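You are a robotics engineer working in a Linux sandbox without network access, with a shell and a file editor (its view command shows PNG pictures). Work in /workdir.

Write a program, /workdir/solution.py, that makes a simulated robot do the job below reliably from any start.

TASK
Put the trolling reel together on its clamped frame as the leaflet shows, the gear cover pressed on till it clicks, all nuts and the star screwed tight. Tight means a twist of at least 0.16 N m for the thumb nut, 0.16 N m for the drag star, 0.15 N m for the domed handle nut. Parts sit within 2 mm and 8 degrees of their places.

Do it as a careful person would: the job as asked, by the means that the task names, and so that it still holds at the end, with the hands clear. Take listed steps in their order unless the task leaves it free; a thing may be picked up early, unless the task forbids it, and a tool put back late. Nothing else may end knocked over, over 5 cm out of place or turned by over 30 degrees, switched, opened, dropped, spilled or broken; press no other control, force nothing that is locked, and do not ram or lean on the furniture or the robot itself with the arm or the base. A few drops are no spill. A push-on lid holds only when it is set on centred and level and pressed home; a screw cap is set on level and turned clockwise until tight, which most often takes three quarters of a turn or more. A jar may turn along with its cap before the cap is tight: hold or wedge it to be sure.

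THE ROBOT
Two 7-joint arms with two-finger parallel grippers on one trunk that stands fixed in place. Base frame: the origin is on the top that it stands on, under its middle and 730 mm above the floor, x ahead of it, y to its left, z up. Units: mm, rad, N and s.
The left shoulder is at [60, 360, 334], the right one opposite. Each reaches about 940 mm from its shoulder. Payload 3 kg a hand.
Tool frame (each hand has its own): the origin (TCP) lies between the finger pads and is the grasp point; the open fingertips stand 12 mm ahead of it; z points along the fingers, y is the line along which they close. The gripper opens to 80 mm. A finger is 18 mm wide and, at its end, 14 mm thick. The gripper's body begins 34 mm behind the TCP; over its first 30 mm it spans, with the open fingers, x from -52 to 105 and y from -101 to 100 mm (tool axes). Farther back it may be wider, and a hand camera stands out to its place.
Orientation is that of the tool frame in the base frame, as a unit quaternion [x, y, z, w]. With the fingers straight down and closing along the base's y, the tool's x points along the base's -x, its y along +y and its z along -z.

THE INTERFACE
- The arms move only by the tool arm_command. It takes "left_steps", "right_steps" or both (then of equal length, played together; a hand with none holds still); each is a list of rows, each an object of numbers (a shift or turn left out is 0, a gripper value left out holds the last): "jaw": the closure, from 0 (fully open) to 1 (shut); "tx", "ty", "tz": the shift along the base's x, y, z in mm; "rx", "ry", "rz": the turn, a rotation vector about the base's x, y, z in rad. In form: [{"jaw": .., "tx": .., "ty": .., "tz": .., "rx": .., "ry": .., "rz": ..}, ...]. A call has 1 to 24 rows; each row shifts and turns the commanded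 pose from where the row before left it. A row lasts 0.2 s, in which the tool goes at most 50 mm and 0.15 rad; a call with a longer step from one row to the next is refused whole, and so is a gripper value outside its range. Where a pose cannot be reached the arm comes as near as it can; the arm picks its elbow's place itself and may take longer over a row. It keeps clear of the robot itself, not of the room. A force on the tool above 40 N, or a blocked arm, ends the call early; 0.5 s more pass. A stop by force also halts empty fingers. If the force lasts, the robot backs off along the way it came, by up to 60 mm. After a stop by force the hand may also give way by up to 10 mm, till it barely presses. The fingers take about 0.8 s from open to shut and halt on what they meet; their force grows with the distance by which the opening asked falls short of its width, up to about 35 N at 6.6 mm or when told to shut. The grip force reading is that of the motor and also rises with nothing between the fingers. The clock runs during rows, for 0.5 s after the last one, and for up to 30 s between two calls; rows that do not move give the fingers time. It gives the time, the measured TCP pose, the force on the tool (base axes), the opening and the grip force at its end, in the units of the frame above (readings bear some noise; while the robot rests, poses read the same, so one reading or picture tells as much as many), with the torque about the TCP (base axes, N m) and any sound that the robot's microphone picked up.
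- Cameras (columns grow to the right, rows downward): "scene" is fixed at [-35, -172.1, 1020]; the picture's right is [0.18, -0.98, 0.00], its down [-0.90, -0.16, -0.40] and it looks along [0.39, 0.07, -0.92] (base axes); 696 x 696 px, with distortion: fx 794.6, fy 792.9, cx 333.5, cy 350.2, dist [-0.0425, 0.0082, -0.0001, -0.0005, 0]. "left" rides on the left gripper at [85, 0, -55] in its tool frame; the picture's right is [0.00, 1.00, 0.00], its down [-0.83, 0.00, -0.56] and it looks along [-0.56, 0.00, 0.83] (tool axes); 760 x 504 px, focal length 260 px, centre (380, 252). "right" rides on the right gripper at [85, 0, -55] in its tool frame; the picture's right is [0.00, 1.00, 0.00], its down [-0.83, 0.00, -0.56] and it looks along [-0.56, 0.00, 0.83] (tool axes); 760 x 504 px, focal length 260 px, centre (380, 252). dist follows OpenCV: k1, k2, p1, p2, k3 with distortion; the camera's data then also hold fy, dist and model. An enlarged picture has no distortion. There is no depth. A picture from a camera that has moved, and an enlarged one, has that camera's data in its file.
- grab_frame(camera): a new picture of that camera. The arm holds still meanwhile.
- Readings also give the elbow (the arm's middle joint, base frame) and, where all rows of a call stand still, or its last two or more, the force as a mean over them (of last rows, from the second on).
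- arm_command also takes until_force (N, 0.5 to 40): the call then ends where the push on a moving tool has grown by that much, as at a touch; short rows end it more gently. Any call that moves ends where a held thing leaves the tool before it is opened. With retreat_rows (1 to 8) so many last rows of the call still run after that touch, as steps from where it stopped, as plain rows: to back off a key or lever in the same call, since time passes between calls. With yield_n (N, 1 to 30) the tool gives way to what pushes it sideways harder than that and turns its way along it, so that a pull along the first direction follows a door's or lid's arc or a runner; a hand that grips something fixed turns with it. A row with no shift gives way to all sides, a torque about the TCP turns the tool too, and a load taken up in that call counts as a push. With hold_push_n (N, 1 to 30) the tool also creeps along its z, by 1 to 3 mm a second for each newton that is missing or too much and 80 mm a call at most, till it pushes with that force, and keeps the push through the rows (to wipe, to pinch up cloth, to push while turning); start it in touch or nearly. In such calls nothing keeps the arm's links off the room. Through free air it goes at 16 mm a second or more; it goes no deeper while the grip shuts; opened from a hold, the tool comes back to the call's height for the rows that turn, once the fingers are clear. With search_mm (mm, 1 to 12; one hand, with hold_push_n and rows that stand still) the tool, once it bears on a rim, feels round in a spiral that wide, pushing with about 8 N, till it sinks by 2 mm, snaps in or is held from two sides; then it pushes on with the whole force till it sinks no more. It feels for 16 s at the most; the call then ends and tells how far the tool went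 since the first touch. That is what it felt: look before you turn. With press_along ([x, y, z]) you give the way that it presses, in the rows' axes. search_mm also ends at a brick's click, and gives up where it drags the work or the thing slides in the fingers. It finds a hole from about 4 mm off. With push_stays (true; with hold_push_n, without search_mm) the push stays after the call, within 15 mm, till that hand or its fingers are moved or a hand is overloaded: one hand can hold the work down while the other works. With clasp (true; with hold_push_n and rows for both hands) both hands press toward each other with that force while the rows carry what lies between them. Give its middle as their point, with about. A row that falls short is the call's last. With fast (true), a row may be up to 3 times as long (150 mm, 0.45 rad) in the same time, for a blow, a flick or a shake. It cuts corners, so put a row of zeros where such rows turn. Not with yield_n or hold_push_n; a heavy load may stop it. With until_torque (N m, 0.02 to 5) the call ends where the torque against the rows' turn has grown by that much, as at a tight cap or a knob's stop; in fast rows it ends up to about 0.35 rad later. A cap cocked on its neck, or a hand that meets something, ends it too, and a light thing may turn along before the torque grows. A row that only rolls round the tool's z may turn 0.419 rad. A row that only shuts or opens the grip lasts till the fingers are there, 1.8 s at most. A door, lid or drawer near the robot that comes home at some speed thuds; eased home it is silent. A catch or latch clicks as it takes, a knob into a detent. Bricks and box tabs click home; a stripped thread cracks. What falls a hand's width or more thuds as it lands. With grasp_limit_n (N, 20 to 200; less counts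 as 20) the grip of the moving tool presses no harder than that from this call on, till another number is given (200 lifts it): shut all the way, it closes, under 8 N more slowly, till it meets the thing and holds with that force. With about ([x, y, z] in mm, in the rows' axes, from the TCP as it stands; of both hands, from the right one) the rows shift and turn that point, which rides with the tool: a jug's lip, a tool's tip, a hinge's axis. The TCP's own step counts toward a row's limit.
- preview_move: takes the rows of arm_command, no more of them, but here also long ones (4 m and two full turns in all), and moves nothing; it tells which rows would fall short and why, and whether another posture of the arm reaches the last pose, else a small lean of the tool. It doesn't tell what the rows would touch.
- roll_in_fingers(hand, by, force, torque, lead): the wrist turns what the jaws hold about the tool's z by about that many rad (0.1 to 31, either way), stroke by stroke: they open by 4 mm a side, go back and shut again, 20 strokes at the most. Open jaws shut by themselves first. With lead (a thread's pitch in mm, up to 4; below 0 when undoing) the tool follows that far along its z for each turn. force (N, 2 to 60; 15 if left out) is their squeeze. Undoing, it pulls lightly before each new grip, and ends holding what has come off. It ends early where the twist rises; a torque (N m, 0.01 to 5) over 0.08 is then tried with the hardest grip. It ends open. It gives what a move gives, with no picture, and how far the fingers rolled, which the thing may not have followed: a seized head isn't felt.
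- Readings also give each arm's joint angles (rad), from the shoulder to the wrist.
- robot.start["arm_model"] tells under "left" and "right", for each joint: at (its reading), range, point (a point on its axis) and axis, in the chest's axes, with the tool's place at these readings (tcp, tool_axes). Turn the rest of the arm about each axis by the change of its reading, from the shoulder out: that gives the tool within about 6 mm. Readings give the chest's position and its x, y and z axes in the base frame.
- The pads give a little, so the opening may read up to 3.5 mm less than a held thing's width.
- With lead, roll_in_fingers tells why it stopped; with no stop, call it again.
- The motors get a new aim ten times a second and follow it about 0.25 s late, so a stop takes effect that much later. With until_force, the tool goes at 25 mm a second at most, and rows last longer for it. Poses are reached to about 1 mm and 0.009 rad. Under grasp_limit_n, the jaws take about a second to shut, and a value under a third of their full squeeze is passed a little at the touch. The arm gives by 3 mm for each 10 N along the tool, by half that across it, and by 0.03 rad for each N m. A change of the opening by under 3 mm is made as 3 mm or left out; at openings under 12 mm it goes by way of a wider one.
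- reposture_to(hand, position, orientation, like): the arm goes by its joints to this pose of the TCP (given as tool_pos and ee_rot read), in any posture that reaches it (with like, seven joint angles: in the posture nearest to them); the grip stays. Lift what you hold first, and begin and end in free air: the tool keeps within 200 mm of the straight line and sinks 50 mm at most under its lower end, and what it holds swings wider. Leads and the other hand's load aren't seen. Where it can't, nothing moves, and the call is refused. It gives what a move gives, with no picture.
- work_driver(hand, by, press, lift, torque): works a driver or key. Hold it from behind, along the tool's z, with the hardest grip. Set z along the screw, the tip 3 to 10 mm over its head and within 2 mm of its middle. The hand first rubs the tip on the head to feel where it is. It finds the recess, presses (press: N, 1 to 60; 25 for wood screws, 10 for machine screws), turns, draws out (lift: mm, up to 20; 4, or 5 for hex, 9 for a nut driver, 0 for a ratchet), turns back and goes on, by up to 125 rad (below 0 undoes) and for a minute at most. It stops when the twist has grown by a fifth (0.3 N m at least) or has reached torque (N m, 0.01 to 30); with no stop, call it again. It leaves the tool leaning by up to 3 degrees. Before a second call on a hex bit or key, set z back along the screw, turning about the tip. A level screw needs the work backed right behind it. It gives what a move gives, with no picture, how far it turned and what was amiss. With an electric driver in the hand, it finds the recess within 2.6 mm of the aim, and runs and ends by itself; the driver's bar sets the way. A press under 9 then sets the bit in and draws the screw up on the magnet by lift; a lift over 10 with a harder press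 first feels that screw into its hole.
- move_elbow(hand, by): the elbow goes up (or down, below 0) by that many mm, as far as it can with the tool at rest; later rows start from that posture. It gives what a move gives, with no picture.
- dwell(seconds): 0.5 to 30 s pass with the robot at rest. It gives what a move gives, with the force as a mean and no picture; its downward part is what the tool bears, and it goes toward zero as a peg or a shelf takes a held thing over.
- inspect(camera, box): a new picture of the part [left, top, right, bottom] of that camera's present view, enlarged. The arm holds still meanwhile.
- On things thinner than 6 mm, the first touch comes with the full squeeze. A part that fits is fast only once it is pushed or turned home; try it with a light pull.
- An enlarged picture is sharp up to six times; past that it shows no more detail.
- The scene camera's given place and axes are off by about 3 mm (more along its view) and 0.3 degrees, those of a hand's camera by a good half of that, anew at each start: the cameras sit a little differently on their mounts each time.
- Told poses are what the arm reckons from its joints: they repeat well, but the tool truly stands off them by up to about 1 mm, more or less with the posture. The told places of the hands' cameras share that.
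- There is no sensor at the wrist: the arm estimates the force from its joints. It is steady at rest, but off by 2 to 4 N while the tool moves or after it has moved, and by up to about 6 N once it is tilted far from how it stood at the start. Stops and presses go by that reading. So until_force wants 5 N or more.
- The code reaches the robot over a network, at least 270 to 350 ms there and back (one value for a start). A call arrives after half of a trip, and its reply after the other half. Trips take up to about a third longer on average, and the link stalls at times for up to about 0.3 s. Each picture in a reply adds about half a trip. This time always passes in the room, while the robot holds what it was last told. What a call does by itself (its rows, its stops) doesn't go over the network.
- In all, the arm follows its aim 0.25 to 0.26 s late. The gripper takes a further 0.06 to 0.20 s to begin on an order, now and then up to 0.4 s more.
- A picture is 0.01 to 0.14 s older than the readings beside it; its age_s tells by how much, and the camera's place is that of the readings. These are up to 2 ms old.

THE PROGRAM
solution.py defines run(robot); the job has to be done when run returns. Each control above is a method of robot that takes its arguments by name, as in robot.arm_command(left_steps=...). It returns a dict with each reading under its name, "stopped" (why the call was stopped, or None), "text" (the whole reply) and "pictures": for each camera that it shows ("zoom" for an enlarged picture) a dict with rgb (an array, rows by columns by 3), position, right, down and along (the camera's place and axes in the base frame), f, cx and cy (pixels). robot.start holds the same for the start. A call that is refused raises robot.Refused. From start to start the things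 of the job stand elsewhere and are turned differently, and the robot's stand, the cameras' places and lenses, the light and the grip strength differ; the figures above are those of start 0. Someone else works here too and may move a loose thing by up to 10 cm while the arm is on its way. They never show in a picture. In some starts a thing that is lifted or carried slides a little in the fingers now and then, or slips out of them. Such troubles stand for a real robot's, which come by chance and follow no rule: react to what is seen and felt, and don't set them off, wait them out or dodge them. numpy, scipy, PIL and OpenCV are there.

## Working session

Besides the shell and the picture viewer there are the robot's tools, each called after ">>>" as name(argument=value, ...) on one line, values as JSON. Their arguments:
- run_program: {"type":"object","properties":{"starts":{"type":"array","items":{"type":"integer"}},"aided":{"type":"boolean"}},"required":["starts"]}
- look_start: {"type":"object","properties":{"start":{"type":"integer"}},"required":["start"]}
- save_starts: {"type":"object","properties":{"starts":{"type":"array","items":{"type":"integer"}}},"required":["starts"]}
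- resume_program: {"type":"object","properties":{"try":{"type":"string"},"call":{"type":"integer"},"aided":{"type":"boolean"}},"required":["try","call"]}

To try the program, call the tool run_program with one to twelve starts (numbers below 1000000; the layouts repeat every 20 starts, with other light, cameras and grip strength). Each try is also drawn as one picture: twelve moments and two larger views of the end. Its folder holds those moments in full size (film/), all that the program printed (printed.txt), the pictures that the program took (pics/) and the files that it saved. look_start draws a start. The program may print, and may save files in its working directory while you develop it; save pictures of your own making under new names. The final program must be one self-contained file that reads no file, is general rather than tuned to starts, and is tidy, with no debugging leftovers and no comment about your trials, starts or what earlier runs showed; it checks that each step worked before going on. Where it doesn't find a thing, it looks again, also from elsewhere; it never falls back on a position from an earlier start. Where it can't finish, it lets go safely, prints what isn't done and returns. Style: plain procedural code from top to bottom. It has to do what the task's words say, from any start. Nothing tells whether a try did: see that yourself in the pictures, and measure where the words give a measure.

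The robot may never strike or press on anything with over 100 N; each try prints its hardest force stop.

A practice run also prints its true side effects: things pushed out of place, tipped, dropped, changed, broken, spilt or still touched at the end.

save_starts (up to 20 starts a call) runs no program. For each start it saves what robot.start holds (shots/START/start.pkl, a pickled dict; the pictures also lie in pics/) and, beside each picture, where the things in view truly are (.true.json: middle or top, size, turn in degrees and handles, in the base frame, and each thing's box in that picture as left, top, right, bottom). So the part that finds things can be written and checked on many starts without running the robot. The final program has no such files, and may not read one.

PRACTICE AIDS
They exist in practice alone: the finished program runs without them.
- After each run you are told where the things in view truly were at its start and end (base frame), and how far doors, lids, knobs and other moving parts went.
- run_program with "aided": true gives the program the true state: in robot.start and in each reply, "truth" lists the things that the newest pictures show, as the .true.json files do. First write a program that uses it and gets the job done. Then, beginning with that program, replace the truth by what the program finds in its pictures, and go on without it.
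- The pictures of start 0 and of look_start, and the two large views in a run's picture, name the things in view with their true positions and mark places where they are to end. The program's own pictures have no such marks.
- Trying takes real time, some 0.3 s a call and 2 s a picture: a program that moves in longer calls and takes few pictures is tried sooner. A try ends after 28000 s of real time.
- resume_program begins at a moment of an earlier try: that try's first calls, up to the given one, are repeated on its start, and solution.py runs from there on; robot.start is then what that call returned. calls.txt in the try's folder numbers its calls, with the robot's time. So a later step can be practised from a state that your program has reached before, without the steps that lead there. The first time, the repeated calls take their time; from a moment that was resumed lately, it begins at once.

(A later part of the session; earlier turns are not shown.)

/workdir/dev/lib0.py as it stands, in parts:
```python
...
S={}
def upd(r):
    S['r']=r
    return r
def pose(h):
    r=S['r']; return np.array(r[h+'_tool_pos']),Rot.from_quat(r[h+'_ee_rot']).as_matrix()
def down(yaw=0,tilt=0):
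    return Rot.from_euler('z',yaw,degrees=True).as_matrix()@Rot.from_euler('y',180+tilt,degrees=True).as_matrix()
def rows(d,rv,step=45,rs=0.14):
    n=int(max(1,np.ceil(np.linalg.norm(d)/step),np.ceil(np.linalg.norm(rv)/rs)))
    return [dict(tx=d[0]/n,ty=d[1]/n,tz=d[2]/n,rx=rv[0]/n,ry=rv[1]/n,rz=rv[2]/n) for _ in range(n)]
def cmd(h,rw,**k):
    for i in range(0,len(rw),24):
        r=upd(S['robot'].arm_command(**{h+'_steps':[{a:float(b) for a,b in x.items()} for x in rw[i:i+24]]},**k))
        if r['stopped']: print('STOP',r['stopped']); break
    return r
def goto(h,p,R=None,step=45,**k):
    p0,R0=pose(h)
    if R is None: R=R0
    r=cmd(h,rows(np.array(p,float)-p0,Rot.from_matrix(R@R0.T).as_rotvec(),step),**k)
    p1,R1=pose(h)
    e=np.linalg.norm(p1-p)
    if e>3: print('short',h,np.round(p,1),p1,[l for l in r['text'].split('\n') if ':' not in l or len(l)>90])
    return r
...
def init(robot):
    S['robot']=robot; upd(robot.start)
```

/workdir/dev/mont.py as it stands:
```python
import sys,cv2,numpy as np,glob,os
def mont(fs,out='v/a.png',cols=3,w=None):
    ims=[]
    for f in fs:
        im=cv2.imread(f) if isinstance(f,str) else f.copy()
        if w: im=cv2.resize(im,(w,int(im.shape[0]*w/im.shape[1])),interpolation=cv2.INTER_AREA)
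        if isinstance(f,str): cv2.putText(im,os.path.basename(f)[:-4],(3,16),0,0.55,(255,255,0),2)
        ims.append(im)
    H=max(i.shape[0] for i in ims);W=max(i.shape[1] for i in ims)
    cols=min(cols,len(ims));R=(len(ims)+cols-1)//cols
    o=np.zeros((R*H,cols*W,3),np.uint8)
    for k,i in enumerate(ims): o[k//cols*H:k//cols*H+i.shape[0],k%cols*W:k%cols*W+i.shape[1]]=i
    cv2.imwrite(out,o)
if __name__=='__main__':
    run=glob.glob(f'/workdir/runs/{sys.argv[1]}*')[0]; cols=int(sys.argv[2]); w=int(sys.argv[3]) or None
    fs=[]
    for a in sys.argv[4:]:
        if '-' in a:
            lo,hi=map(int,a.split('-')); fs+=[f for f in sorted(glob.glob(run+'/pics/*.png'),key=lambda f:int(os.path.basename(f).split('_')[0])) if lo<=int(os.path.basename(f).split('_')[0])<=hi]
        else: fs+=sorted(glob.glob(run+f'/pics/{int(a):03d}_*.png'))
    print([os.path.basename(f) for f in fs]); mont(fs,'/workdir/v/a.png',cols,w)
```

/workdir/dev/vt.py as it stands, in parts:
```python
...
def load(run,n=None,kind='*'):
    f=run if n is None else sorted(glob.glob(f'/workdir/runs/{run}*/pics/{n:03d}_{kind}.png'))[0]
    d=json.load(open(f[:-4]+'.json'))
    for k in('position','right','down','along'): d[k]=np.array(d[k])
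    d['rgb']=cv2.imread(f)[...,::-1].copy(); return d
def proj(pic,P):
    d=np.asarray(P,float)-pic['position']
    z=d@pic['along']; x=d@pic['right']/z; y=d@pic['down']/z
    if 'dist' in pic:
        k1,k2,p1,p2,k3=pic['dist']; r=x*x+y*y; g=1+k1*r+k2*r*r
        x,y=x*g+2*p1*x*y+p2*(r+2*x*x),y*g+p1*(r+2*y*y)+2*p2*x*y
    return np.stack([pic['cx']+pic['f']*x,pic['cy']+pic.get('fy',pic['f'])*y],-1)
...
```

View /workdir/v/a.png

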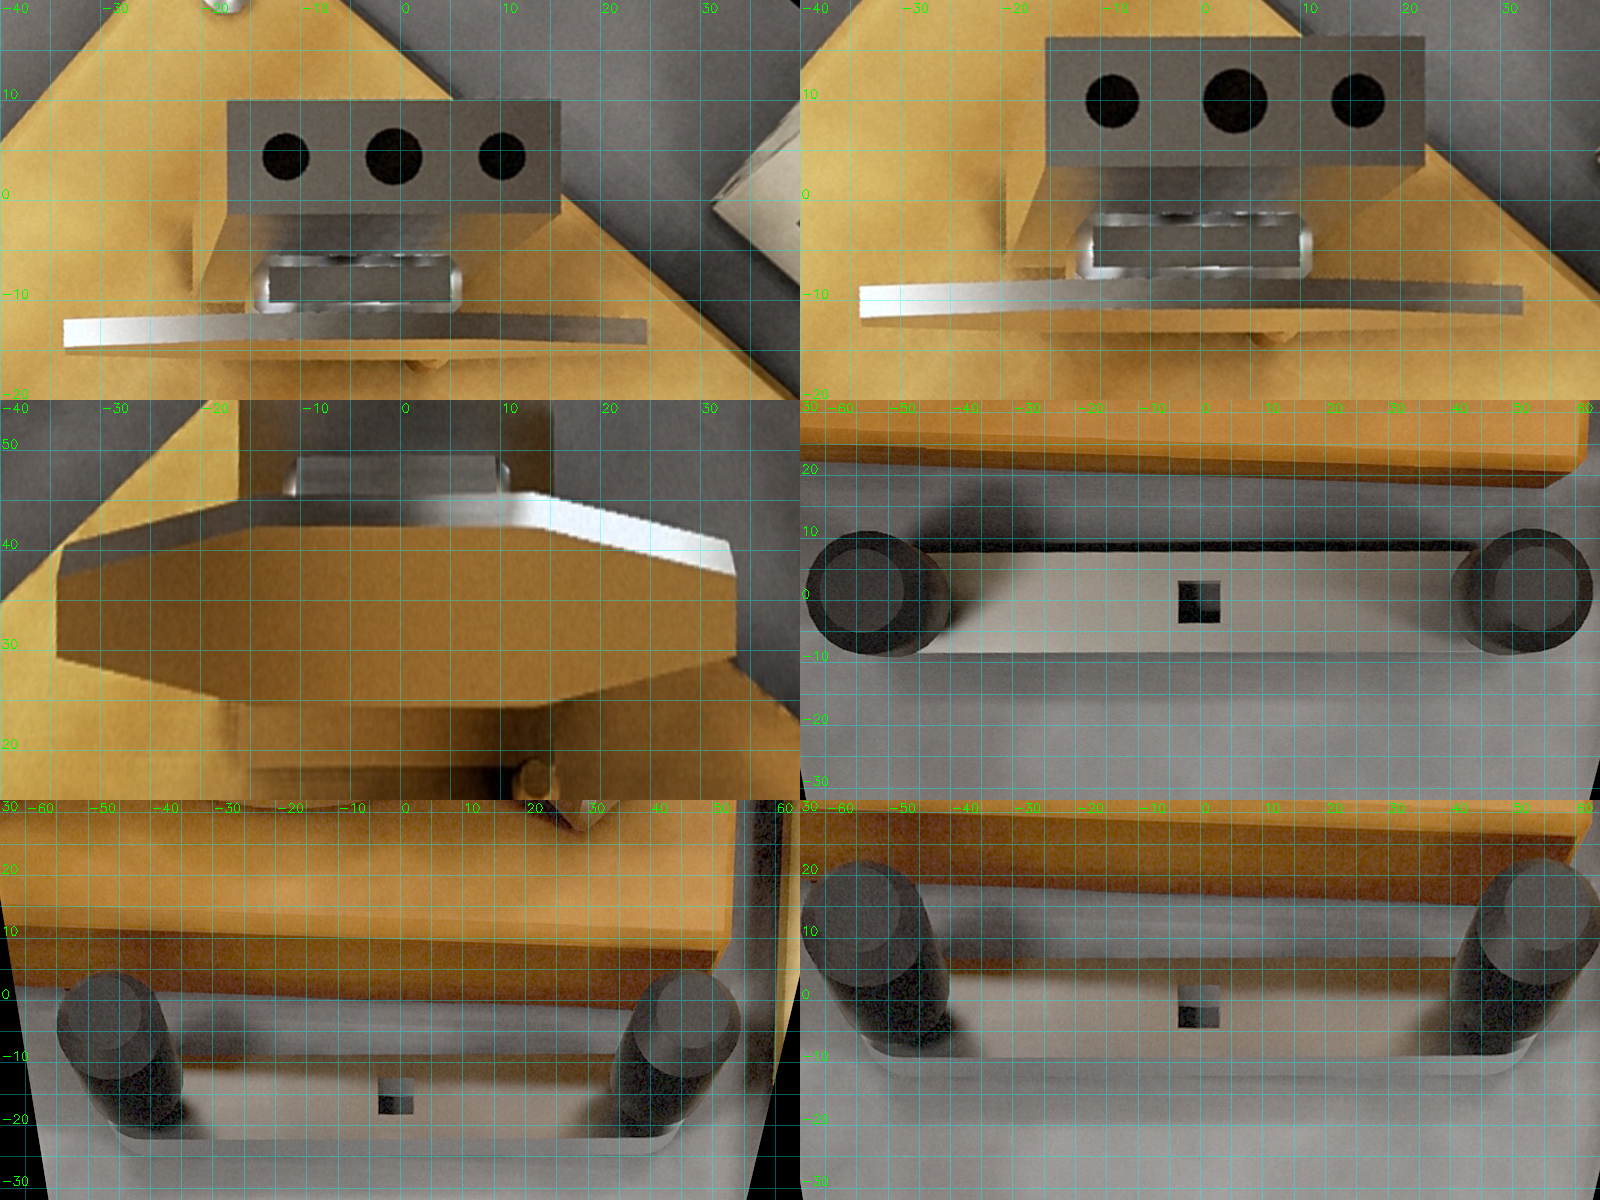

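View /workdir/v/b.png

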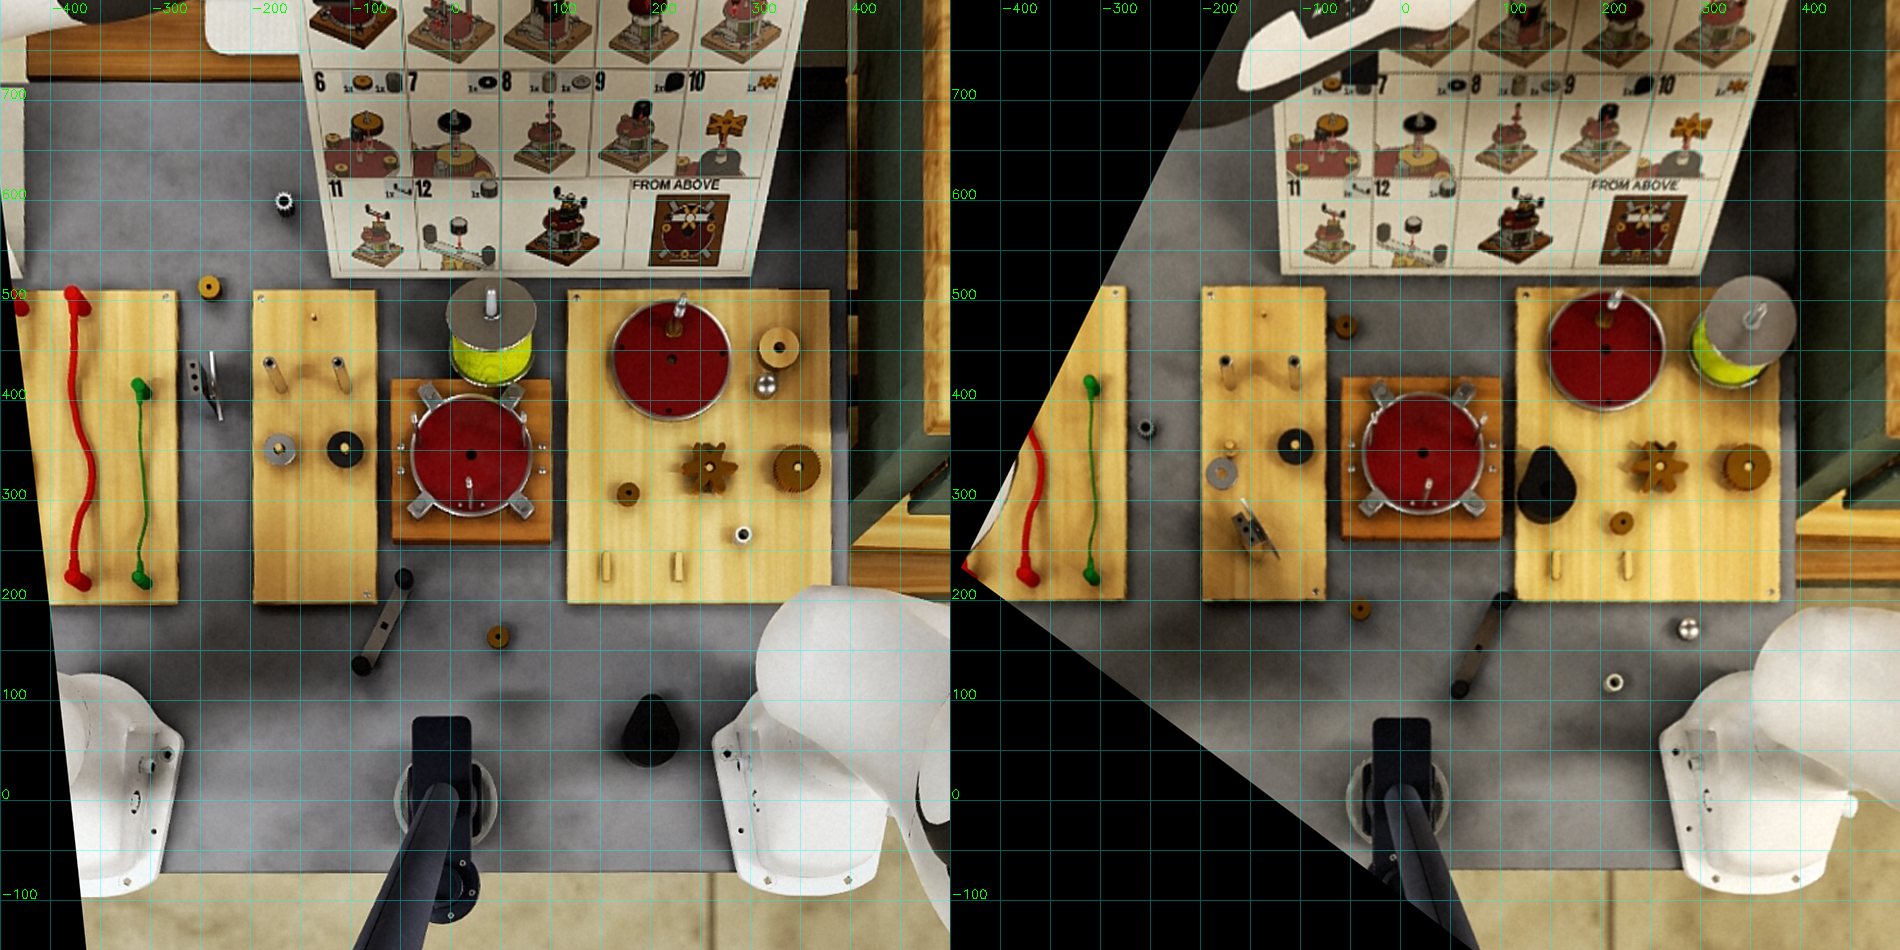

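```bash
cd /workdir
python3 - <<'E'
import sys;sys.path.insert(0,'dev')
from vt import *
def box(im,p,lo,hi,c):
    import itertools
    P=np.array(list(itertools.product(*zip(lo,hi))),float)
    for i in range(8):
        for j in range(i):
            if (P[i]!=P[j]).sum()==1: line(im,p,P[i],P[j],c)
def line(im,p,a,b,c):
    Q=np.linspace(a,b,20);Q=Q[(Q-p['position'])@p['along']>30]
    if len(Q)>1: cv2.polylines(im,[proj(p,Q).round().astype(np.int32)],False,c,1)
ims=[]
for p,dy in ((load('shots/10/pics/000_scene.png'),-400),(load('shots/16/pics/000_scene.png'),0),(load('shots/6/pics/000_scene.png'),-400),(load('005',25),0),(load('005',22),0),(load('shots/0/pics/000_right.png'),0)):
    im=p['rgb'][...,::-1].copy();o=np.array([0,dy,0])
    a=np.radians(60);L=310;T=np.array([L*np.cos(a),0,L*np.sin(a)])
    A=np.array([525,122,0])+o;B=np.array([525,-298,0])+o
    for u,v in((A,B),(A,A+T),(B,B+T),(A+T,B+T)): line(im,p,u,v,(0,0,255))
    box(im,p,o+[340,-1000,120],o+[1100,-420,170],(255,0,255))
    box(im,p,[-30,-27,100],[70,27,112],(0,255,0));box(im,p,[-50,-50,0],[50,50,40],(0,255,255))
    box(im,p,o+[260,-105,0],o+[420,55,18],(255,255,0))
    ims.append(im)
mont(ims,cols=3)
E
```

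```text
(no output)
```

View /workdir/v/a.png

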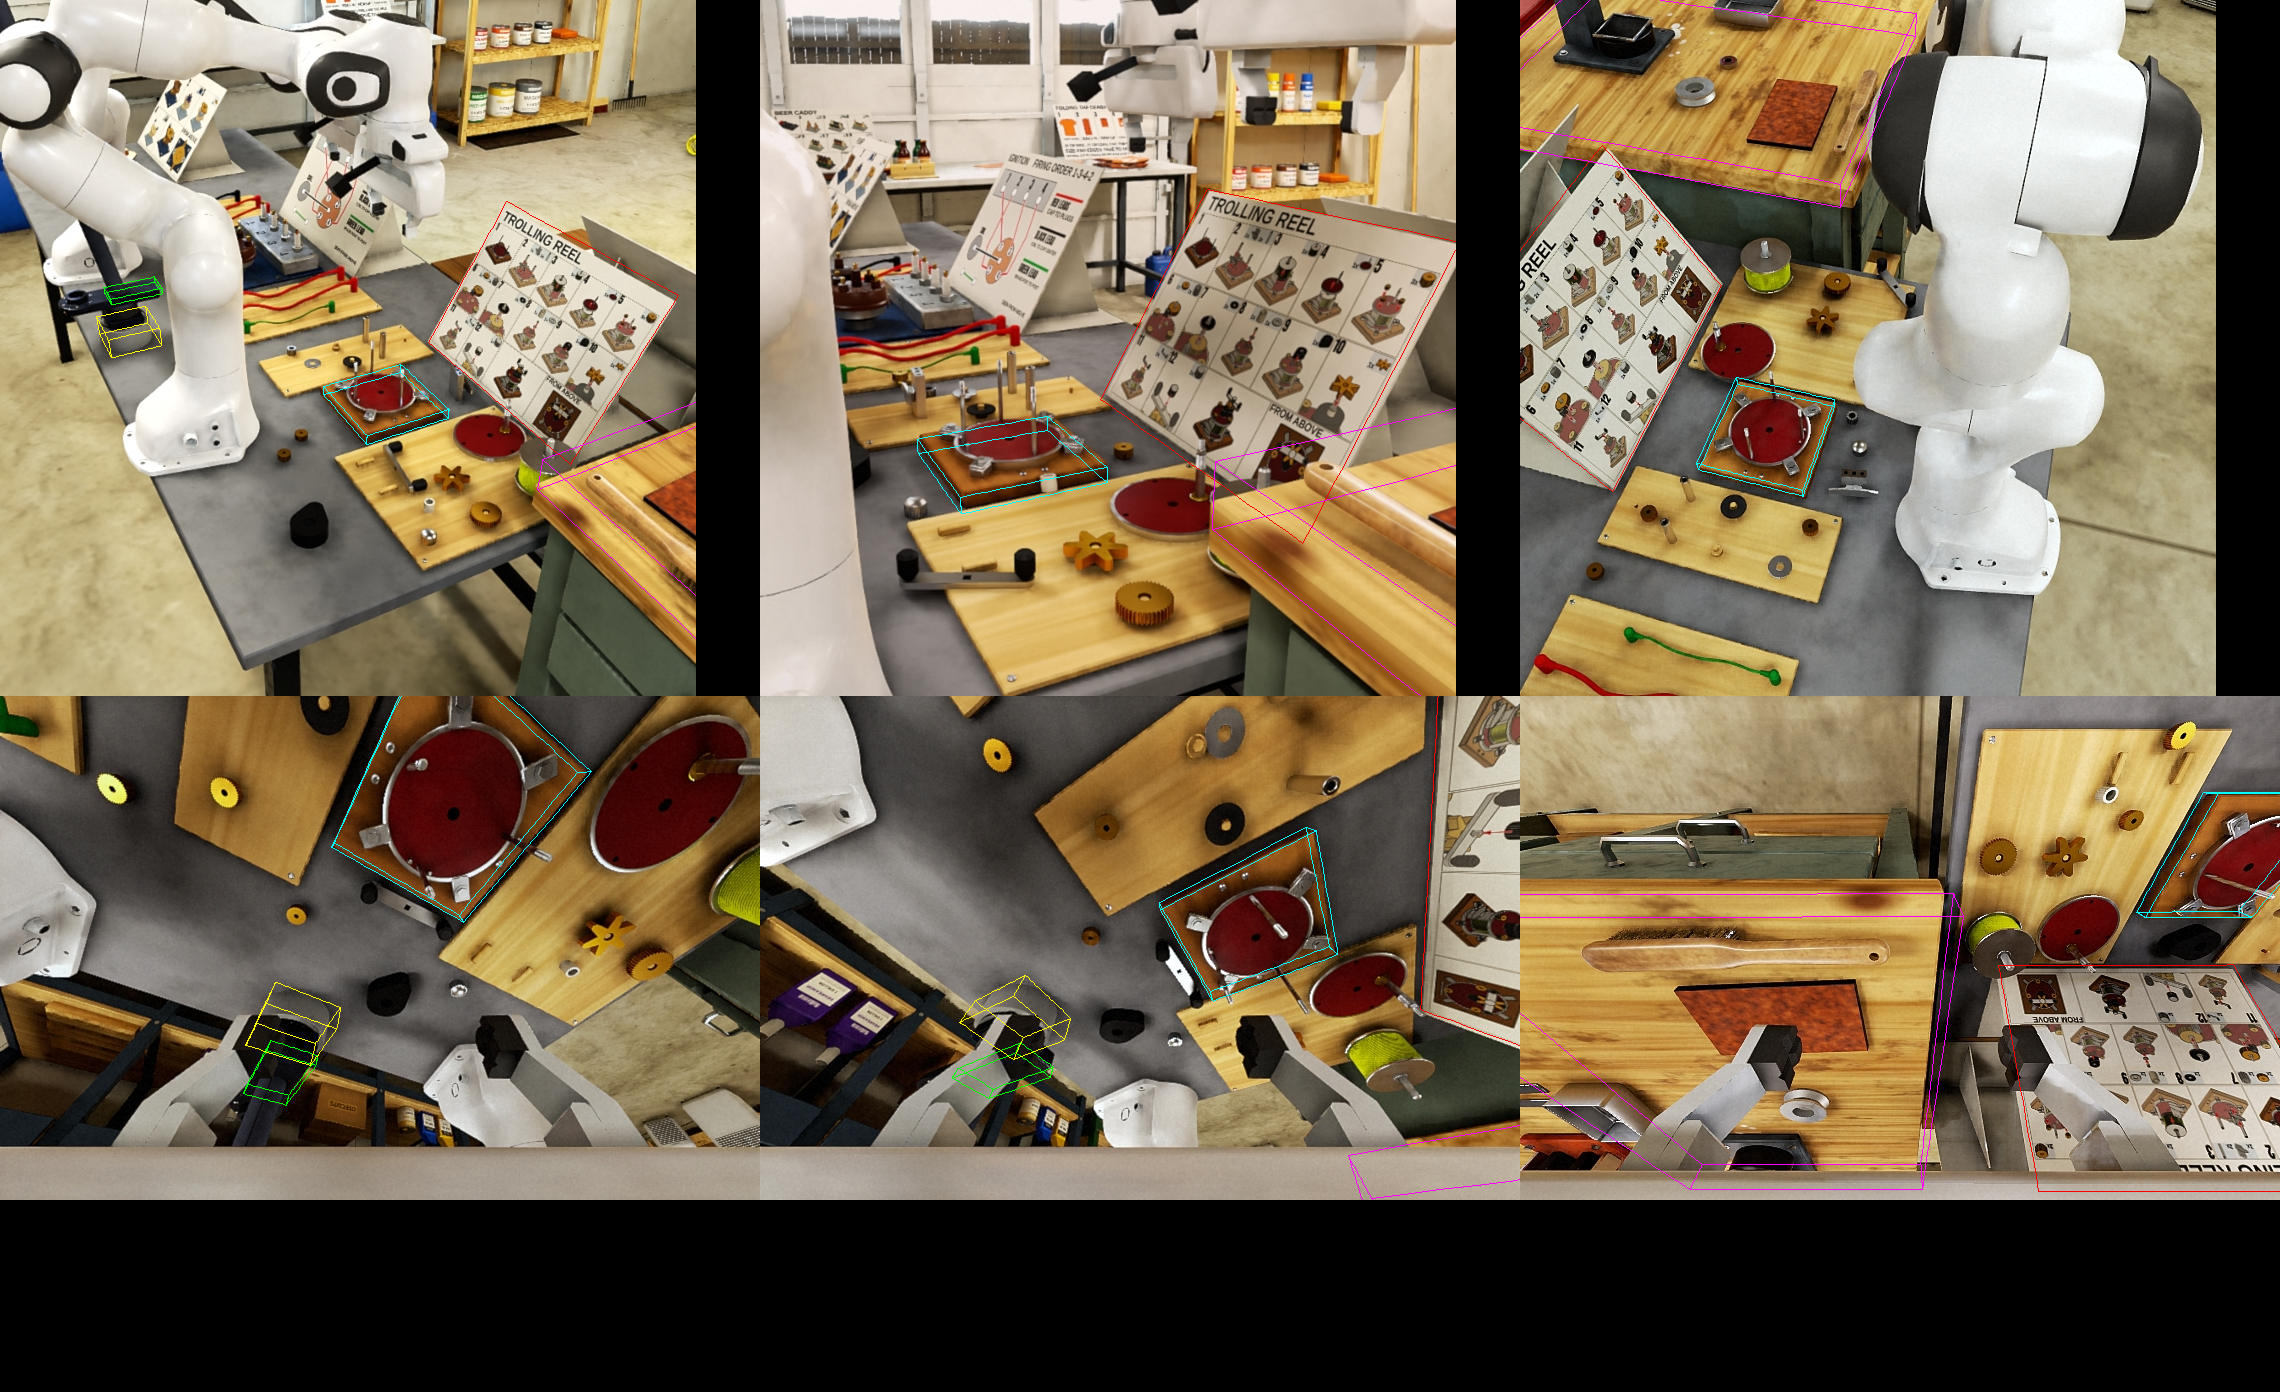

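```bash
cd /workdir
cat > dev/lib1.py <<'E'
def note(r):
    keys=('clock','left_','right_','chest','left joints','right joints')
    return ' | '.join(l for l in r['text'].split('\n') if not l.startswith(keys))
def st(h,tag):
    r=S['r'];p,R=pose(h)
    print(f"{tag}: t{r['clock']} p{p} yaw{np.degrees(np.arctan2(-R[1,0],-R[0,0])):.1f} F{r[h+'_ft_force']} T{r[h+'_torque']} w{r[h+'_grip_width']} g{r[h+'_grip_force']} {note(r)}")
def jaw(h,w,**k):
    return cmd(h,[dict(jaw=1-w/80)],**k)
def settle(h,p,R,tol=.3):
    for i in range(4):
        p0,R0=pose(h);e=np.array(p)-p0;rv=Rot.from_matrix(R@R0.T).as_rotvec()
        if np.linalg.norm(e[:2])<tol and np.linalg.norm(rv)<.005: break
        cmd(h,rows(e,rv))
def fly(h,p,R,z=200):
    p0,R0=pose(h)
    if p0[2]<z-5: goto(h,[p0[0],p0[1],z])
    goto(h,[p[0],p[1],z],R);goto(h,p,R)
def pick(h,p,yaw,w,z=200):
    R=down(yaw);jaw(h,w);fly(h,[p[0],p[1],p[2]+25],R,z);settle(h,[p[0],p[1],p[2]+25],R);goto(h,p,R,until_force=8);st(h,'at')
    jaw(h,0);st(h,'grip');return pose(h)[0]
def push(h,N=12,s=3,n=3):
    k=dict(search_mm=s) if s else {}
    r=cmd(h,[dict(tz=0)]*n,hold_push_n=N,**k);st(h,'push');return r
def put(h,xy,yaw,z0,z1,w,z=200,N=12,rel=True):
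    R=down(yaw);fly(h,[xy[0],xy[1],z0+3],R,z);settle(h,[xy[0],xy[1],z0+3],R);st(h,'over')
    r=cmd(h,rows(np.array([0,0,z1-z0-5]),np.zeros(3),10),until_force=8);st(h,'down')
    if pose(h)[0][2]>z1+1.5:
        push(h,N)
        if pose(h)[0][2]>z1+1.5: r=cmd(h,rows(np.array([0,0,z1-pose(h)[0][2]-2]),np.zeros(3),10),until_force=12);st(h,'down2')
    if rel:
        jaw(h,w);cmd(h,rows(np.array([0,0,z-pose(h)[0][2]]),np.zeros(3)))
C=np.array([340,-25.])
RODS=[C+51*np.array([np.cos(a),np.sin(a)]) for a in np.radians([180,80,-80])]
def truth(names):
    r=S['robot'].grab_frame(camera='scene')
    for t in r.get('truth',[]):
        if any(n in t['name'] for n in names): print('   T',t['name'],t['centre'],t['yaw'],t['tilt'],t['foot_top_z'])
E
cat > dev/e4.py <<'E'
def run(robot):
    init(robot)
    goto('left',[380,520,350])
    h='right'
    print('FOOT');a=np.radians(-49)
    g=pick(h,[482-5.3*np.sin(a),148+5.3*np.cos(a),60],-49+90,40)
    put(h,RODS[0],0,99+g[2]-8,26+g[2]-8,30)
    for i,y in((1,100),(2,165)):
        print('PILLAR');g=pick(h,[415,y,60],0,30)
        put(h,RODS[i]+[0,1.2*(i-1)],0,99+g[2]-8,26+g[2]-8,30)
    truth(['foot','pillar'])
    print('SPOOL');g=pick(h,[450,-330,93],0,30,220)
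    put(h,C,0,26+g[2]-10,18+g[2]-10,30,220)
    truth(['spool'])
    print('PLATE');a=np.radians(7);g=pick(h,[440+30*np.cos(a),-186+30*np.sin(a),55],7,30,220)
    put(h,C+[30,0],0,110+g[2]-8,82+g[2]-8,30,220)
    truth(['plate','spool'])
    print('NUT');g=pick(h,[170,59,15],0,40,220)
    put(h,RODS[0],0,99+g[2],90+g[2],30,220,rel=False)
    truth(['nut'])
    r=upd(robot.roll_in_fingers(hand=h,by=6.3,force=15,torque=0.2,lead=1.0));st(h,'roll');truth(['nut'])
E
cat dev/lib0.py dev/lib1.py dev/e4.py > solution.py
```

```text
(no output)
```

>>> run_program(starts=[1], aided=true)

```text
start 1: the program ran to its end; ended at 209 s after 126 calls; force stops 9, the hardest at 50 N; side effects: none; picture: runs/006_start1/film.png
truly, at the start (base frame, mm): reel pillar middle [415.0, 100.0, 36.0], turned -90.0 degrees; reel pillar middle [415.0, 165.0, 36.0], turned -90.0 degrees; reel foot middle [482.0, 148.0, 36.0], turned -49.0 degrees; wound reel spool middle [450.0, -330.0, 56.0], turned -90.0 degrees; reel head plate middle [440.0, -186.0, 43.0], turned -83.0 degrees; small pinion middle [489.0, 227.0, 7.0], turned 89.0 degrees; main gear middle [330.0, -347.0, 19.0], turned -90.0 degrees; black drag washer middle [350.0, 100.0, 19.0], turned -90.0 degrees; steel washer middle [374.0, 161.0, 9.0], turned -89.0 degrees; white spacer sleeve middle [275.0, -269.0, 16.0], turned 80.0 degrees; reel handle middle [239.0, -47.0, 15.0], turned -88.0 degrees; thumb nut middle [256.0, 151.0, 15.0], turned -130.0 degrees; thumb nut middle [207.0, 240.0, 7.0], turned -47.0 degrees; thumb nut middle [170.0, 59.0, 7.0], turned -86.0 degrees; gear cover middle [119.0, -97.0, 12.0], turned 79.0 degrees; drag star middle [330.0, -260.0, 19.0], turned -90.0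 degrees
truly, at the end (base frame, mm): reel pillar middle [415.0, 100.0, 36.0], turned -91.0 degrees; reel pillar middle [415.0, 165.0, 36.0], turned -90.0 degrees; reel foot middle [497.0, -57.0, 28.0], turned -124.0 degrees; wound reel spool middle [450.0, -330.0, 56.0], turned -90.0 degrees; reel head plate middle [439.0, -188.0, 43.0], turned -81.0 degrees; small pinion middle [489.0, 227.0, 7.0], turned 89.0 degrees; main gear middle [330.0, -347.0, 19.0], turned -90.0 degrees; black drag washer middle [350.0, 100.0, 19.0], turned -90.0 degrees; steel washer middle [374.0, 161.0, 9.0], turned -89.0 degrees; white spacer sleeve middle [275.0, -269.0, 16.0], turned 80.0 degrees; reel handle middle [239.0, -47.0, 15.0], turned -88.0 degrees; thumb nut middle [256.0, 151.0, 15.0], turned -130.0 degrees; thumb nut middle [207.0, 240.0, 7.0], turned -47.0 degrees; thumb nut middle [289.0, -25.0, 105.0], turned -77.0 degrees; gear cover middle [119.0, -97.0, 12.0], turned 79.0 degrees; drag star middle [330.0, -260.0, 19.0], turned -90.0 degrees
.3, -0.5] T[-0.06, -0.18, 0.06] w34.1 g39.1 stops so far: 9, the hardest at 50 N
   T wound reel spool [450.0, -330.0, 56.0] -90.0 0 [10.0, 102.0]
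   T reel head plate [439.0, -188.0, 43.0] -81.0 0 [8.0, 78.0]
NUT
at: t163.2 p[170.2  59.1  14.9] yaw-0.5 F[-0.7, 0.9, -0.8] T[-0.07, -0.36, -0.1] w40.1 g0.1 stops so far: 9, the hardest at 50 N
grip: t164.6 p[170.2  59.1  15. ] yaw-0.5 F[-0.6, 1.0, -0.8] T[-0.08, -0.36, -0.09] w21.1 g38.5 stops so far: 9, the hardest at 50 N
over: t173.4 p[289.4 -25.  116.4] yaw-0.2 F[-0.7, 0.4, -0.4] T[-0.15, -0.18, -0.14] w21.1 g38.7 stops so far: 9, the hardest at 50 N
STOP stopped in row 2 (right hand): the force on the tool changed by as much as was asked; the commanded pose now lies on the row's line, as far along as the tool got
down: t174.7 p[289.4 -24.6 113.9] yaw-0.1 F[-0.4, 0.8, 0.0] T[0.02, -0.1, 0.05] w21.1 g39.1 stops so far: 9, the hardest at 50 N | stopped in row 2 (right hand): the force on the tool changed by as much as was asked; the commanded pose now lies on the row's line, as far along as the tool got
STOP stopped in row 3 (right hand): it sank and bears again, or is held from two sides; the commanded pose is now the measured one
push: t180.1 p[289.4 -24.6 113.8] yaw-0.3 F[-0.7, 0.9, 0.1] T[0.01, -0.14, 0.01] w20.9 g39.8 the right tool went since the first touch: [0.0, 0.0, -0.1] | stops so far: 9, the hardest at 50 N | stopped in row 3 (right hand): it sank and bears again, or is held from two sides; the commanded pose is now the measured one
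STOP stopped in row 2 (right hand): the force on the tool changed by as much as was asked; the commanded pose now lies on the row's line, as far along as the tool got
down2: t181.3 p[289.7 -24.7 113.1] yaw-0.5 F[0.5, 1.3, -2.1] T[-0.11, -0.19, -0.05] w20.9 g39.4 stops so far: 9, the hardest at 50 N | stopped in row 2 (right hand): the force on the tool changed by as much as was asked; the commanded pose now lies on the row's line, as far along as the tool got
   T thumb nut [256.0, 151.0, 15.0] -130.0 0 [8.0, 22.0]
   T thumb nut [207.0, 240.0, 7.0] -47.0 0 [0.0, 14.0]
   T domed handle nut [171.0, -176.0, 9.0] 150.0 0 [0.0, 17.0]
roll: t208.0 p[288.4 -24.8 113. ] yaw-1.0 F[0.1, 0.7, 0.6] T[0.11, -0.13, -0.12] w33.8 g0.1 stops so far: 9, the hardest at 50 N | fingers rolled: 6.301 | strokes: 3
   T thumb nut [256.0, 151.0, 15.0] -130.0 0 [8.0, 22.0]
   T thumb nut [207.0, 240.0, 7.0] -47.0 0 [0.0, 14.0]
   T domed handle nut [171.0, -176.0, 9.0] 150.0 0 [0.0, 17.0]
```

```bash
cd /workdir; grep -v '^STOP\|^short' runs/006_start1/printed.txt | cut -c1-330 | head -48; tail -3 runs/006_start1/calls.txt
```

```text
FOOT
at: t15.9 p[486.  151.7  59.7] yaw41.0 F[-1.2, 1.0, 1.3] T[-0.29, -0.37, 0.04] w40.1 g0.0 
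grip: t17.1 p[486.2 151.6  59.8] yaw41.0 F[-1.1, 1.2, 1.6] T[-0.13, -0.34, -0.06] w33.8 g38.5 
over: t26.0 p[289.5 -25.4 153.5] yaw-0.0 F[-3.2, 1.7, 0.1] T[-0.05, -0.21, -0.14] w33.8 g39.3 
down: t27.6 p[289.8 -25.  142.1] yaw-0.1 F[-1.1, 0.5, 0.4] T[-0.22, -0.27, 0.06] w33.8 g39.0 stopped in row 2 (right hand): the force on the tool changed by as much as was asked; the commanded pose now lies on the row's line, as far along as the tool got
push: t34.1 p[289.4 -25.2  81.7] yaw-0.0 F[-1.3, 0.6, -0.1] T[-0.09, -0.36, -0.03] w33.8 g39.3 the right tool went since the first touch: [-0.4, -0.1, -60.4] | stopped in row 3 (right hand): it sank and bears again, or is held from two sides; the commanded pose is now the measured one
down2: t35.3 p[289.5 -25.1  81.6] yaw-0.1 F[-1.4, 0.0, -0.7] T[-0.09, -0.52, 0.03] w33.8 g38.7 stopped in row 1 (right hand): the force on the tool changed by as much as was asked; the commanded pose now lies on the row's line, as far along as the tool got
PILLAR
at: t47.9 p[415.  101.3  85.7] yaw0.1 F[-1.5, -0.1, 1.2] T[-0.22, -0.42, 0.13] w34.1 g20.6 stops so far: 2, the hardest at 40 N | stopped in row 1 (right hand): the force on the tool changed by as much as was asked; the commanded pose now lies on the row's line, as far along as the tool got
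grip: t49.1 p[415.  101.   85.7] yaw0.1 F[-1.5, -0.2, -0.1] T[-0.24, -0.42, 0.13] w34.1 g38.7 stops so far: 2, the hardest at 40 N
over: t56.8 p[348.8  25.7 180.3] yaw0.1 F[-0.4, 0.0, -0.5] T[-0.11, -0.35, -0.16] w34.1 g38.7 stops so far: 2, the hardest at 40 N
down: t60.1 p[349.2  25.2 126.9] yaw0.1 F[-1.1, 0.8, 1.2] T[-0.11, -0.35, -0.09] w34.1 g38.5 stops so far: 2, the hardest at 40 N | stopped in row 7 (right hand): the force on the tool changed by as much as was asked; the commanded pose now lies on the row's line, as far along as the tool got
push: t66.0 p[351.7  25.5  70.8] yaw0.1 F[-1.3, 0.8, 0.7] T[-0.17, -0.44, -0.1] w34.1 g38.5 the right tool went since the first touch: [2.8, 0.1, -56.1] | stops so far: 3, the hardest at 40 N | stopped in row 3 (right hand): the force on the tool passed its limit at 40 N (the readings are from after the stop); the commanded pose
PILLAR
at: t77.8 p[415.6 165.5  85.8] yaw-0.2 F[0.4, -0.3, -0.5] T[-0.03, -0.21, 0.03] w34.1 g19.5 stops so far: 4, the hardest at 40 N | stopped in row 1 (right hand): the force on the tool changed by as much as was asked; the commanded pose now lies on the row's line, as far along as the tool got
grip: t79.0 p[415.6 164.4  85.7] yaw-0.2 F[0.3, -0.3, 0.2] T[0.09, -0.17, 0.02] w34.1 g38.9 stops so far: 4, the hardest at 40 N
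over: t87.3 p[349.5 -73.8 179.3] yaw-0.2 F[-0.5, 1.4, -0.6] T[-0.18, -0.5, -0.05] w34.1 g38.9 stops so far: 4, the hardest at 40 N
down: t90.6 p[350.2 -73.4 126.8] yaw-0.3 F[0.0, 1.1, 0.6] T[-0.25, -0.16, 0.06] w34.1 g39.0 stops so far: 4, the hardest at 40 N | stopped in row 7 (right hand): the force on the tool changed by as much as was asked; the commanded pose now lies on the row's line, as far along as the tool got
push: t97.8 p[352.7 -74.5  70.8] yaw-0.3 F[-1.2, 0.2, 1.6] T[0.07, -0.37, -0.14] w34.1 g38.6 the right tool went since the first touch: [2.9, -1.4, -56.0] | stops so far: 4, the hardest at 40 N | stopped in row 3 (right hand): it sank and bears again, or is held from two sides; the commanded pose is now the measured one
   T reel pillar [415.0, 100.0, 36.0] -91.0 0 [8.0, 64.0]
   T reel pillar [415.0, 165.0, 36.0] -90.0 0 [8.0, 64.0]
   T reel foot [343.0, -75.0, 207.0] -90.0 1 [179.0, 235.0]
SPOOL
at: t112.4 p[ 450.4 -329.5  123.4] yaw-0.0 F[-1.0, 0.5, 0.6] T[-0.27, -0.2, 0.01] w34.1 g19.8 stops so far: 6, the hardest at 44 N | stopped in row 1 (right hand): the force on the tool changed by as much as was asked; the commanded pose now lies on the row's line, as far along as the tool got
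grip: t113.6 p[ 450.4 -330.6  123.6] yaw-0.0 F[-1.4, 0.6, 0.1] T[-0.2, -0.23, 0.01] w34.1 g38.8 stops so far: 6, the hardest at 44 N
over: t122.6 p[340.1 -25.6 142.6] yaw0.1 F[-0.7, 0.6, -0.4] T[-0.07, -0.19, 0.12] w34.1 g38.7 stops so far: 6, the hardest at 44 N
down: t124.1 p[340.3 -25.8 129.4] yaw0.1 F[-1.1, 0.4, 0.5] T[-0.09, -0.2, -0.17] w34.1 g38.6 stops so far: 6, the hardest at 44 N
   T wound reel spool [450.0, -330.0, 56.0] -90.0 0 [10.0, 102.0]
PLATE
at: t138.0 p[ 472.7 -181.3   90.2] yaw6.9 F[-1.6, 0.7, 4.3] T[-0.22, -0.45, -0.05] w34.1 g19.9 stops so far: 9, the hardest at 50 N | stopped in row 1 (right hand): the force on the tool changed by as much as was asked; the commanded pose now lies on the row's line, as far along as the tool got
grip: t139.2 p[ 472.4 -181.4   90.2] yaw6.9 F[-1.4, 1.4, 0.1] T[-0.19, -0.51, -0.04] w34.1 g39.2 stops so far: 9, the hardest at 50 N
over: t147.4 p[369.5 -24.8 194.9] yaw0.5 F[0.1, 0.3, -0.3] T[0.05, -0.23, -0.11] w34.1 g39.3 stops so far: 9, the hardest at 50 N
down: t149.5 p[369.6 -24.3 162. ] yaw0.3 F[0.0, 0.3, -0.5] T[-0.06, -0.18, 0.06] w34.1 g39.1 stops so far: 9, the hardest at 50 N
   T wound reel spool [450.0, -330.0, 56.0] -90.0 0 [10.0, 102.0]
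   T reel head plate [439.0, -188.0, 43.0] -81.0 0 [8.0, 78.0]
NUT
at: t163.2 p[170.2  59.1  14.9] yaw-0.5 F[-0.7, 0.9, -0.8] T[-0.07, -0.36, -0.1] w40.1 g0.1 stops so far: 9, the hardest at 50 N
grip: t164.6 p[170.2  59.1  15. ] yaw-0.5 F[-0.6, 1.0, -0.8] T[-0.08, -0.36, -0.09] w21.1 g38.5 stops so far: 9, the hardest at 50 N
over: t173.4 p[289.4 -25.  116.4] yaw-0.2 F[-0.7, 0.4, -0.4] T[-0.15, -0.18, -0.14] w21.1 g38.7 stops so far: 9, the hardest at 50 N
down: t174.7 p[289.4 -24.6 113.9] yaw-0.1 F[-0.4, 0.8, 0.0] T[0.02, -0.1, 0.05] w21.1 g39.1 stops so far: 9, the hardest at 50 N | stopped in row 2 (right hand): the force on the tool changed by as much as was asked; the commanded pose now lies on the row's line, as far along as the tool got
push: t180.1 p[289.4 -24.6 113.8] yaw-0.3 F[-0.7, 0.9, 0.1] T[0.01, -0.14, 0.01] w20.9 g39.8 the right tool went since the first touch: [0.0, 0.0, -0.1] | stops so far: 9, the hardest at 50 N | stopped in row 3 (right hand): it sank and bears again, or is held from two sides; the commanded pose is now the measured one
down2: t181.3 p[289.7 -24.7 113.1] yaw-0.5 F[0.5, 1.3, -2.1] T[-0.11, -0.19, -0.05] w20.9 g39.4 stops so far: 9, the hardest at 50 N | stopped in row 2 (right hand): the force on the tool changed by as much as was asked; the commanded pose now lies on the row's line, as far along as the tool got
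   T thumb nut [256.0, 151.0, 15.0] -130.0 0 [8.0, 22.0]
   T thumb nut [207.0, 240.0, 7.0] -47.0 0 [0.0, 14.0]
   T domed handle nut [171.0, -176.0, 9.0] 150.0 0 [0.0, 17.0]
roll: t208.0 p[288.4 -24.8 113. ] yaw-1.0 F[0.1, 0.7, 0.6] T[0.11, -0.13, -0.12] w33.8 g0.1 stops so far: 9, the hardest at 50 N | fingers rolled: 6.301 | strokes: 3
   T thumb nut [256.0, 151.0, 15.0] -130.0 0 [8.0, 22.0]
   T thumb nut [207.0, 240.0, 7.0] -47.0 0 [0.0, 14.0]
124 181.6 s grab_frame
125 208.0 s roll_in_fingers
126 208.3 s grab_frame
```

```bash
cd /workdir; python3 - <<'E'
s=open('dev/lib1.py').read()
s=s.replace("if not l.startswith(keys))","if not l.startswith(keys+('stops so far',))).replace('the commanded pose','~').replace('the force on the tool changed by as much as was asked','UF').split('; ~')[0]")
s=s.replace("""    r=S['robot'].grab_frame(camera='scene')""","""    r=S['robot'].grab_frame(camera='right')""")
s=s.replace("if any(n in t['name'] for n in names):","if any(n in t['name'] for n in names) and np.hypot(*(np.array(t['centre'][:2])-C))<70:")
s=s.replace("        if pose(h)[0][2]>z1+1.5: r=cmd(h,rows(np.array([0,0,z1-pose(h)[0][2]-2]),np.zeros(3),10),until_force=12);st(h,'down2')\n","")
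s=s.replace("goto(h,p,R,until_force=8);st(h,'at')","goto(h,p,R,until_force=8)")
open('dev/lib1.py','w').write(s)
s=open('dev/lib0.py').read()
s=s.replace("print('STOP',r['stopped']); break","break")
open('dev/lib0.py','w').write(s)
s=open('dev/e4.py').read()
s=s.replace("26+g[2]-8,30)\n    for","26+g[2]-8,44)\n    for")
s+="""    for i in range(3):
        r=upd(robot.roll_in_fingers(hand=h,by=12.6,force=15,torque=0.2,lead=1.0));st(h,'roll');truth(['nut'])
"""
open('dev/e4.py','w').write(s)
E
cat dev/lib0.py dev/lib1.py dev/e4.py > solution.py
```

```text
(no output)
```

>>> run_program(starts=[1], aided=true)

```text
start 1: the program ran to its end; ended at 384 s after 125 calls; force stops 1, the hardest at 50 N; side effects: reel head is still touched; picture: runs/007_start1/film.png
truly, at the start (base frame, mm): reel pillar middle [415.0, 100.0, 36.0], turned -90.0 degrees; reel pillar middle [415.0, 165.0, 36.0], turned -90.0 degrees; reel foot middle [482.0, 148.0, 36.0], turned -49.0 degrees; wound reel spool middle [450.0, -330.0, 56.0], turned -90.0 degrees; reel head plate middle [440.0, -186.0, 43.0], turned -83.0 degrees; small pinion middle [489.0, 227.0, 7.0], turned 89.0 degrees; main gear middle [330.0, -347.0, 19.0], turned -90.0 degrees; black drag washer middle [350.0, 100.0, 19.0], turned -90.0 degrees; steel washer middle [374.0, 161.0, 9.0], turned -89.0 degrees; white spacer sleeve middle [275.0, -269.0, 16.0], turned 80.0 degrees; reel handle middle [239.0, -47.0, 15.0], turned -88.0 degrees; thumb nut middle [256.0, 151.0, 15.0], turned -130.0 degrees; thumb nut middle [207.0, 240.0, 7.0], turned -47.0 degrees; thumb nut middle [170.0, 59.0, 7.0], turned -86.0 degrees; gear cover middle [119.0, -97.0, 12.0], turned 79.0 degrees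; drag star middle [330.0, -260.0, 19.0], turned -90.0 degrees
truly, at the end (base frame, mm): reel pillar middle [348.0, 25.0, 58.0], turned -90.0 degrees; reel pillar middle [348.0, -75.0, 58.0], turned -68.0 degrees; reel foot middle [284.0, -25.0, 58.0], turned -90.0 degrees; wound reel spool middle [340.0, -25.0, 67.0], turned -90.0 degrees; reel head plate middle [340.0, -24.0, 122.0], turned -90.0 degrees; small pinion middle [489.0, 227.0, 7.0], turned 89.0 degrees; main gear middle [330.0, -347.0, 19.0], turned -90.0 degrees; black drag washer middle [350.0, 100.0, 19.0], turned -90.0 degrees; steel washer middle [374.0, 161.0, 9.0], turned -89.0 degrees; white spacer sleeve middle [275.0, -269.0, 16.0], turned 80.0 degrees; reel handle middle [239.0, -47.0, 15.0], turned -88.0 degrees; thumb nut middle [256.0, 151.0, 15.0], turned -130.0 degrees; thumb nut middle [207.0, 240.0, 7.0], turned -47.0 degrees; thumb nut middle [289.0, -25.0, 103.0], turned -9.0 degrees; gear cover middle [119.0, -97.0, 12.0], turned 79.0 degrees; drag star middle [330.0, -260.0, 19.0], turned -90.0 degrees
, -0.24, 0.08] w9.6 g39.0 
down: t120.1 p[340.3 -25.3 113.4] yaw0.1 F[-0.5, -0.2, -2.6] T[-0.07, -0.12, -0.07] w9.6 g39.0 stopped in row 2 (right hand): UF
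push: t124.0 p[339.  -24.  104.4] yaw-0.0 F[-0.5, 0.3, -1.6] T[-0.24, -0.18, -0.04] w9.6 g38.9 the right tool went since the first touch: [-1.4, 1.2, -9.0] | stopped in row 3 (right hand): it sank and bears again, or is held from two sides
   T wound reel spool [340.0, -25.0, 67.0] -90.0 0 [21.0, 113.0]
PLATE
grip: t137.6 p[ 469.1 -182.2   55.6] yaw6.7 F[-0.7, 0.5, 0.8] T[-0.08, -0.12, -0.11] w9.6 g39.1 
over: t146.2 p[370.9 -25.2 160.7] yaw-0.2 F[-2.4, 1.4, -1.3] T[-0.14, -0.64, 0.06] w9.6 g38.3 
down: t148.6 p[371.1 -24.4 132.7] yaw-0.2 F[-2.4, 0.9, -0.3] T[-0.05, -0.55, -0.1] w9.6 g39.0 stopped in row 4 (right hand): UF
push: t165.9 p[372.2 -24.1 132.4] yaw1.8 F[-2.6, -4.6, 8.8] T[-0.3, -0.39, 0.07] w9.6 g38.7 the right tool went since the first touch: [0.8, 0.2, -0.7]
   T wound reel spool [340.0, -25.0, 67.0] -90.0 0 [21.0, 113.0]
   T reel head plate [340.0, -25.0, 121.0] -90.0 0 [86.0, 156.0]
NUT
grip: t181.3 p[170.5  58.9  15.6] yaw0.3 F[-0.4, 1.7, 1.0] T[-0.24, -0.31, -0.18] w21.1 g38.4 
over: t190.1 p[289.1 -24.5 116.9] yaw0.3 F[0.2, -0.5, -0.3] T[0.03, -0.35, -0.05] w21.1 g39.4 
down: t191.3 p[289.2 -24.6 114. ] yaw0.3 F[-0.1, 0.4, -0.2] T[-0.03, -0.34, 0.08] w20.9 g39.1 stopped in row 2 (right hand): UF
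push: t196.1 p[289.2 -24.6 113.9] yaw0.2 F[-0.4, 0.3, -0.3] T[0.01, -0.39, -0.03] w20.9 g39.2 the right tool went since the first touch: [0.0, 0.0, -0.1] | stopped in row 3 (right hand): it sank and bears again, or is held from two sides
   T thumb nut [289.0, -25.0, 106.0] -81.0 0 [99.0, 113.0]
roll: t244.2 p[288.9 -24.7 113.3] yaw0.7 F[-0.1, 1.0, 0.0] T[-0.06, -0.17, -0.03] w33.4 g0.1 fingers rolled: 6.301 | strokes: 6
   T thumb nut [289.0, -25.0, 105.0] -86.0 0 [98.0, 112.0]
roll: t308.4 p[288.3 -24.6 112.6] yaw-39.6 F[-0.8, 0.1, -1.3] T[-0.05, -0.42, -0.08] w34.3 g0.0 fingers rolled: 9.076 | strokes: 8
   T thumb nut [289.0, -25.0, 104.0] 113.0 0 [97.0, 111.0]
roll: t371.8 p[288.5 -24.5 111.8] yaw-40.0 F[-0.4, 0.2, 0.4] T[-0.04, -0.3, -0.05] w34.3 g0.1 fingers rolled: 8.378 | strokes: 8
   T thumb nut [289.0, -25.0, 103.0] -10.0 0 [96.0, 110.0]
roll: t383.6 p[291.5 -41.3 109.8] yaw89.4 F[0.4, -4.5, 2.4] T[-0.05, -0.47, -0.41] w54.5 g0.1 stopped: the force on the tool passed its limit at 50 N (the readings are from after the stop)
   T thumb nut [289.0, -25.0, 103.0] -9.0 0 [96.0, 110.0]
```

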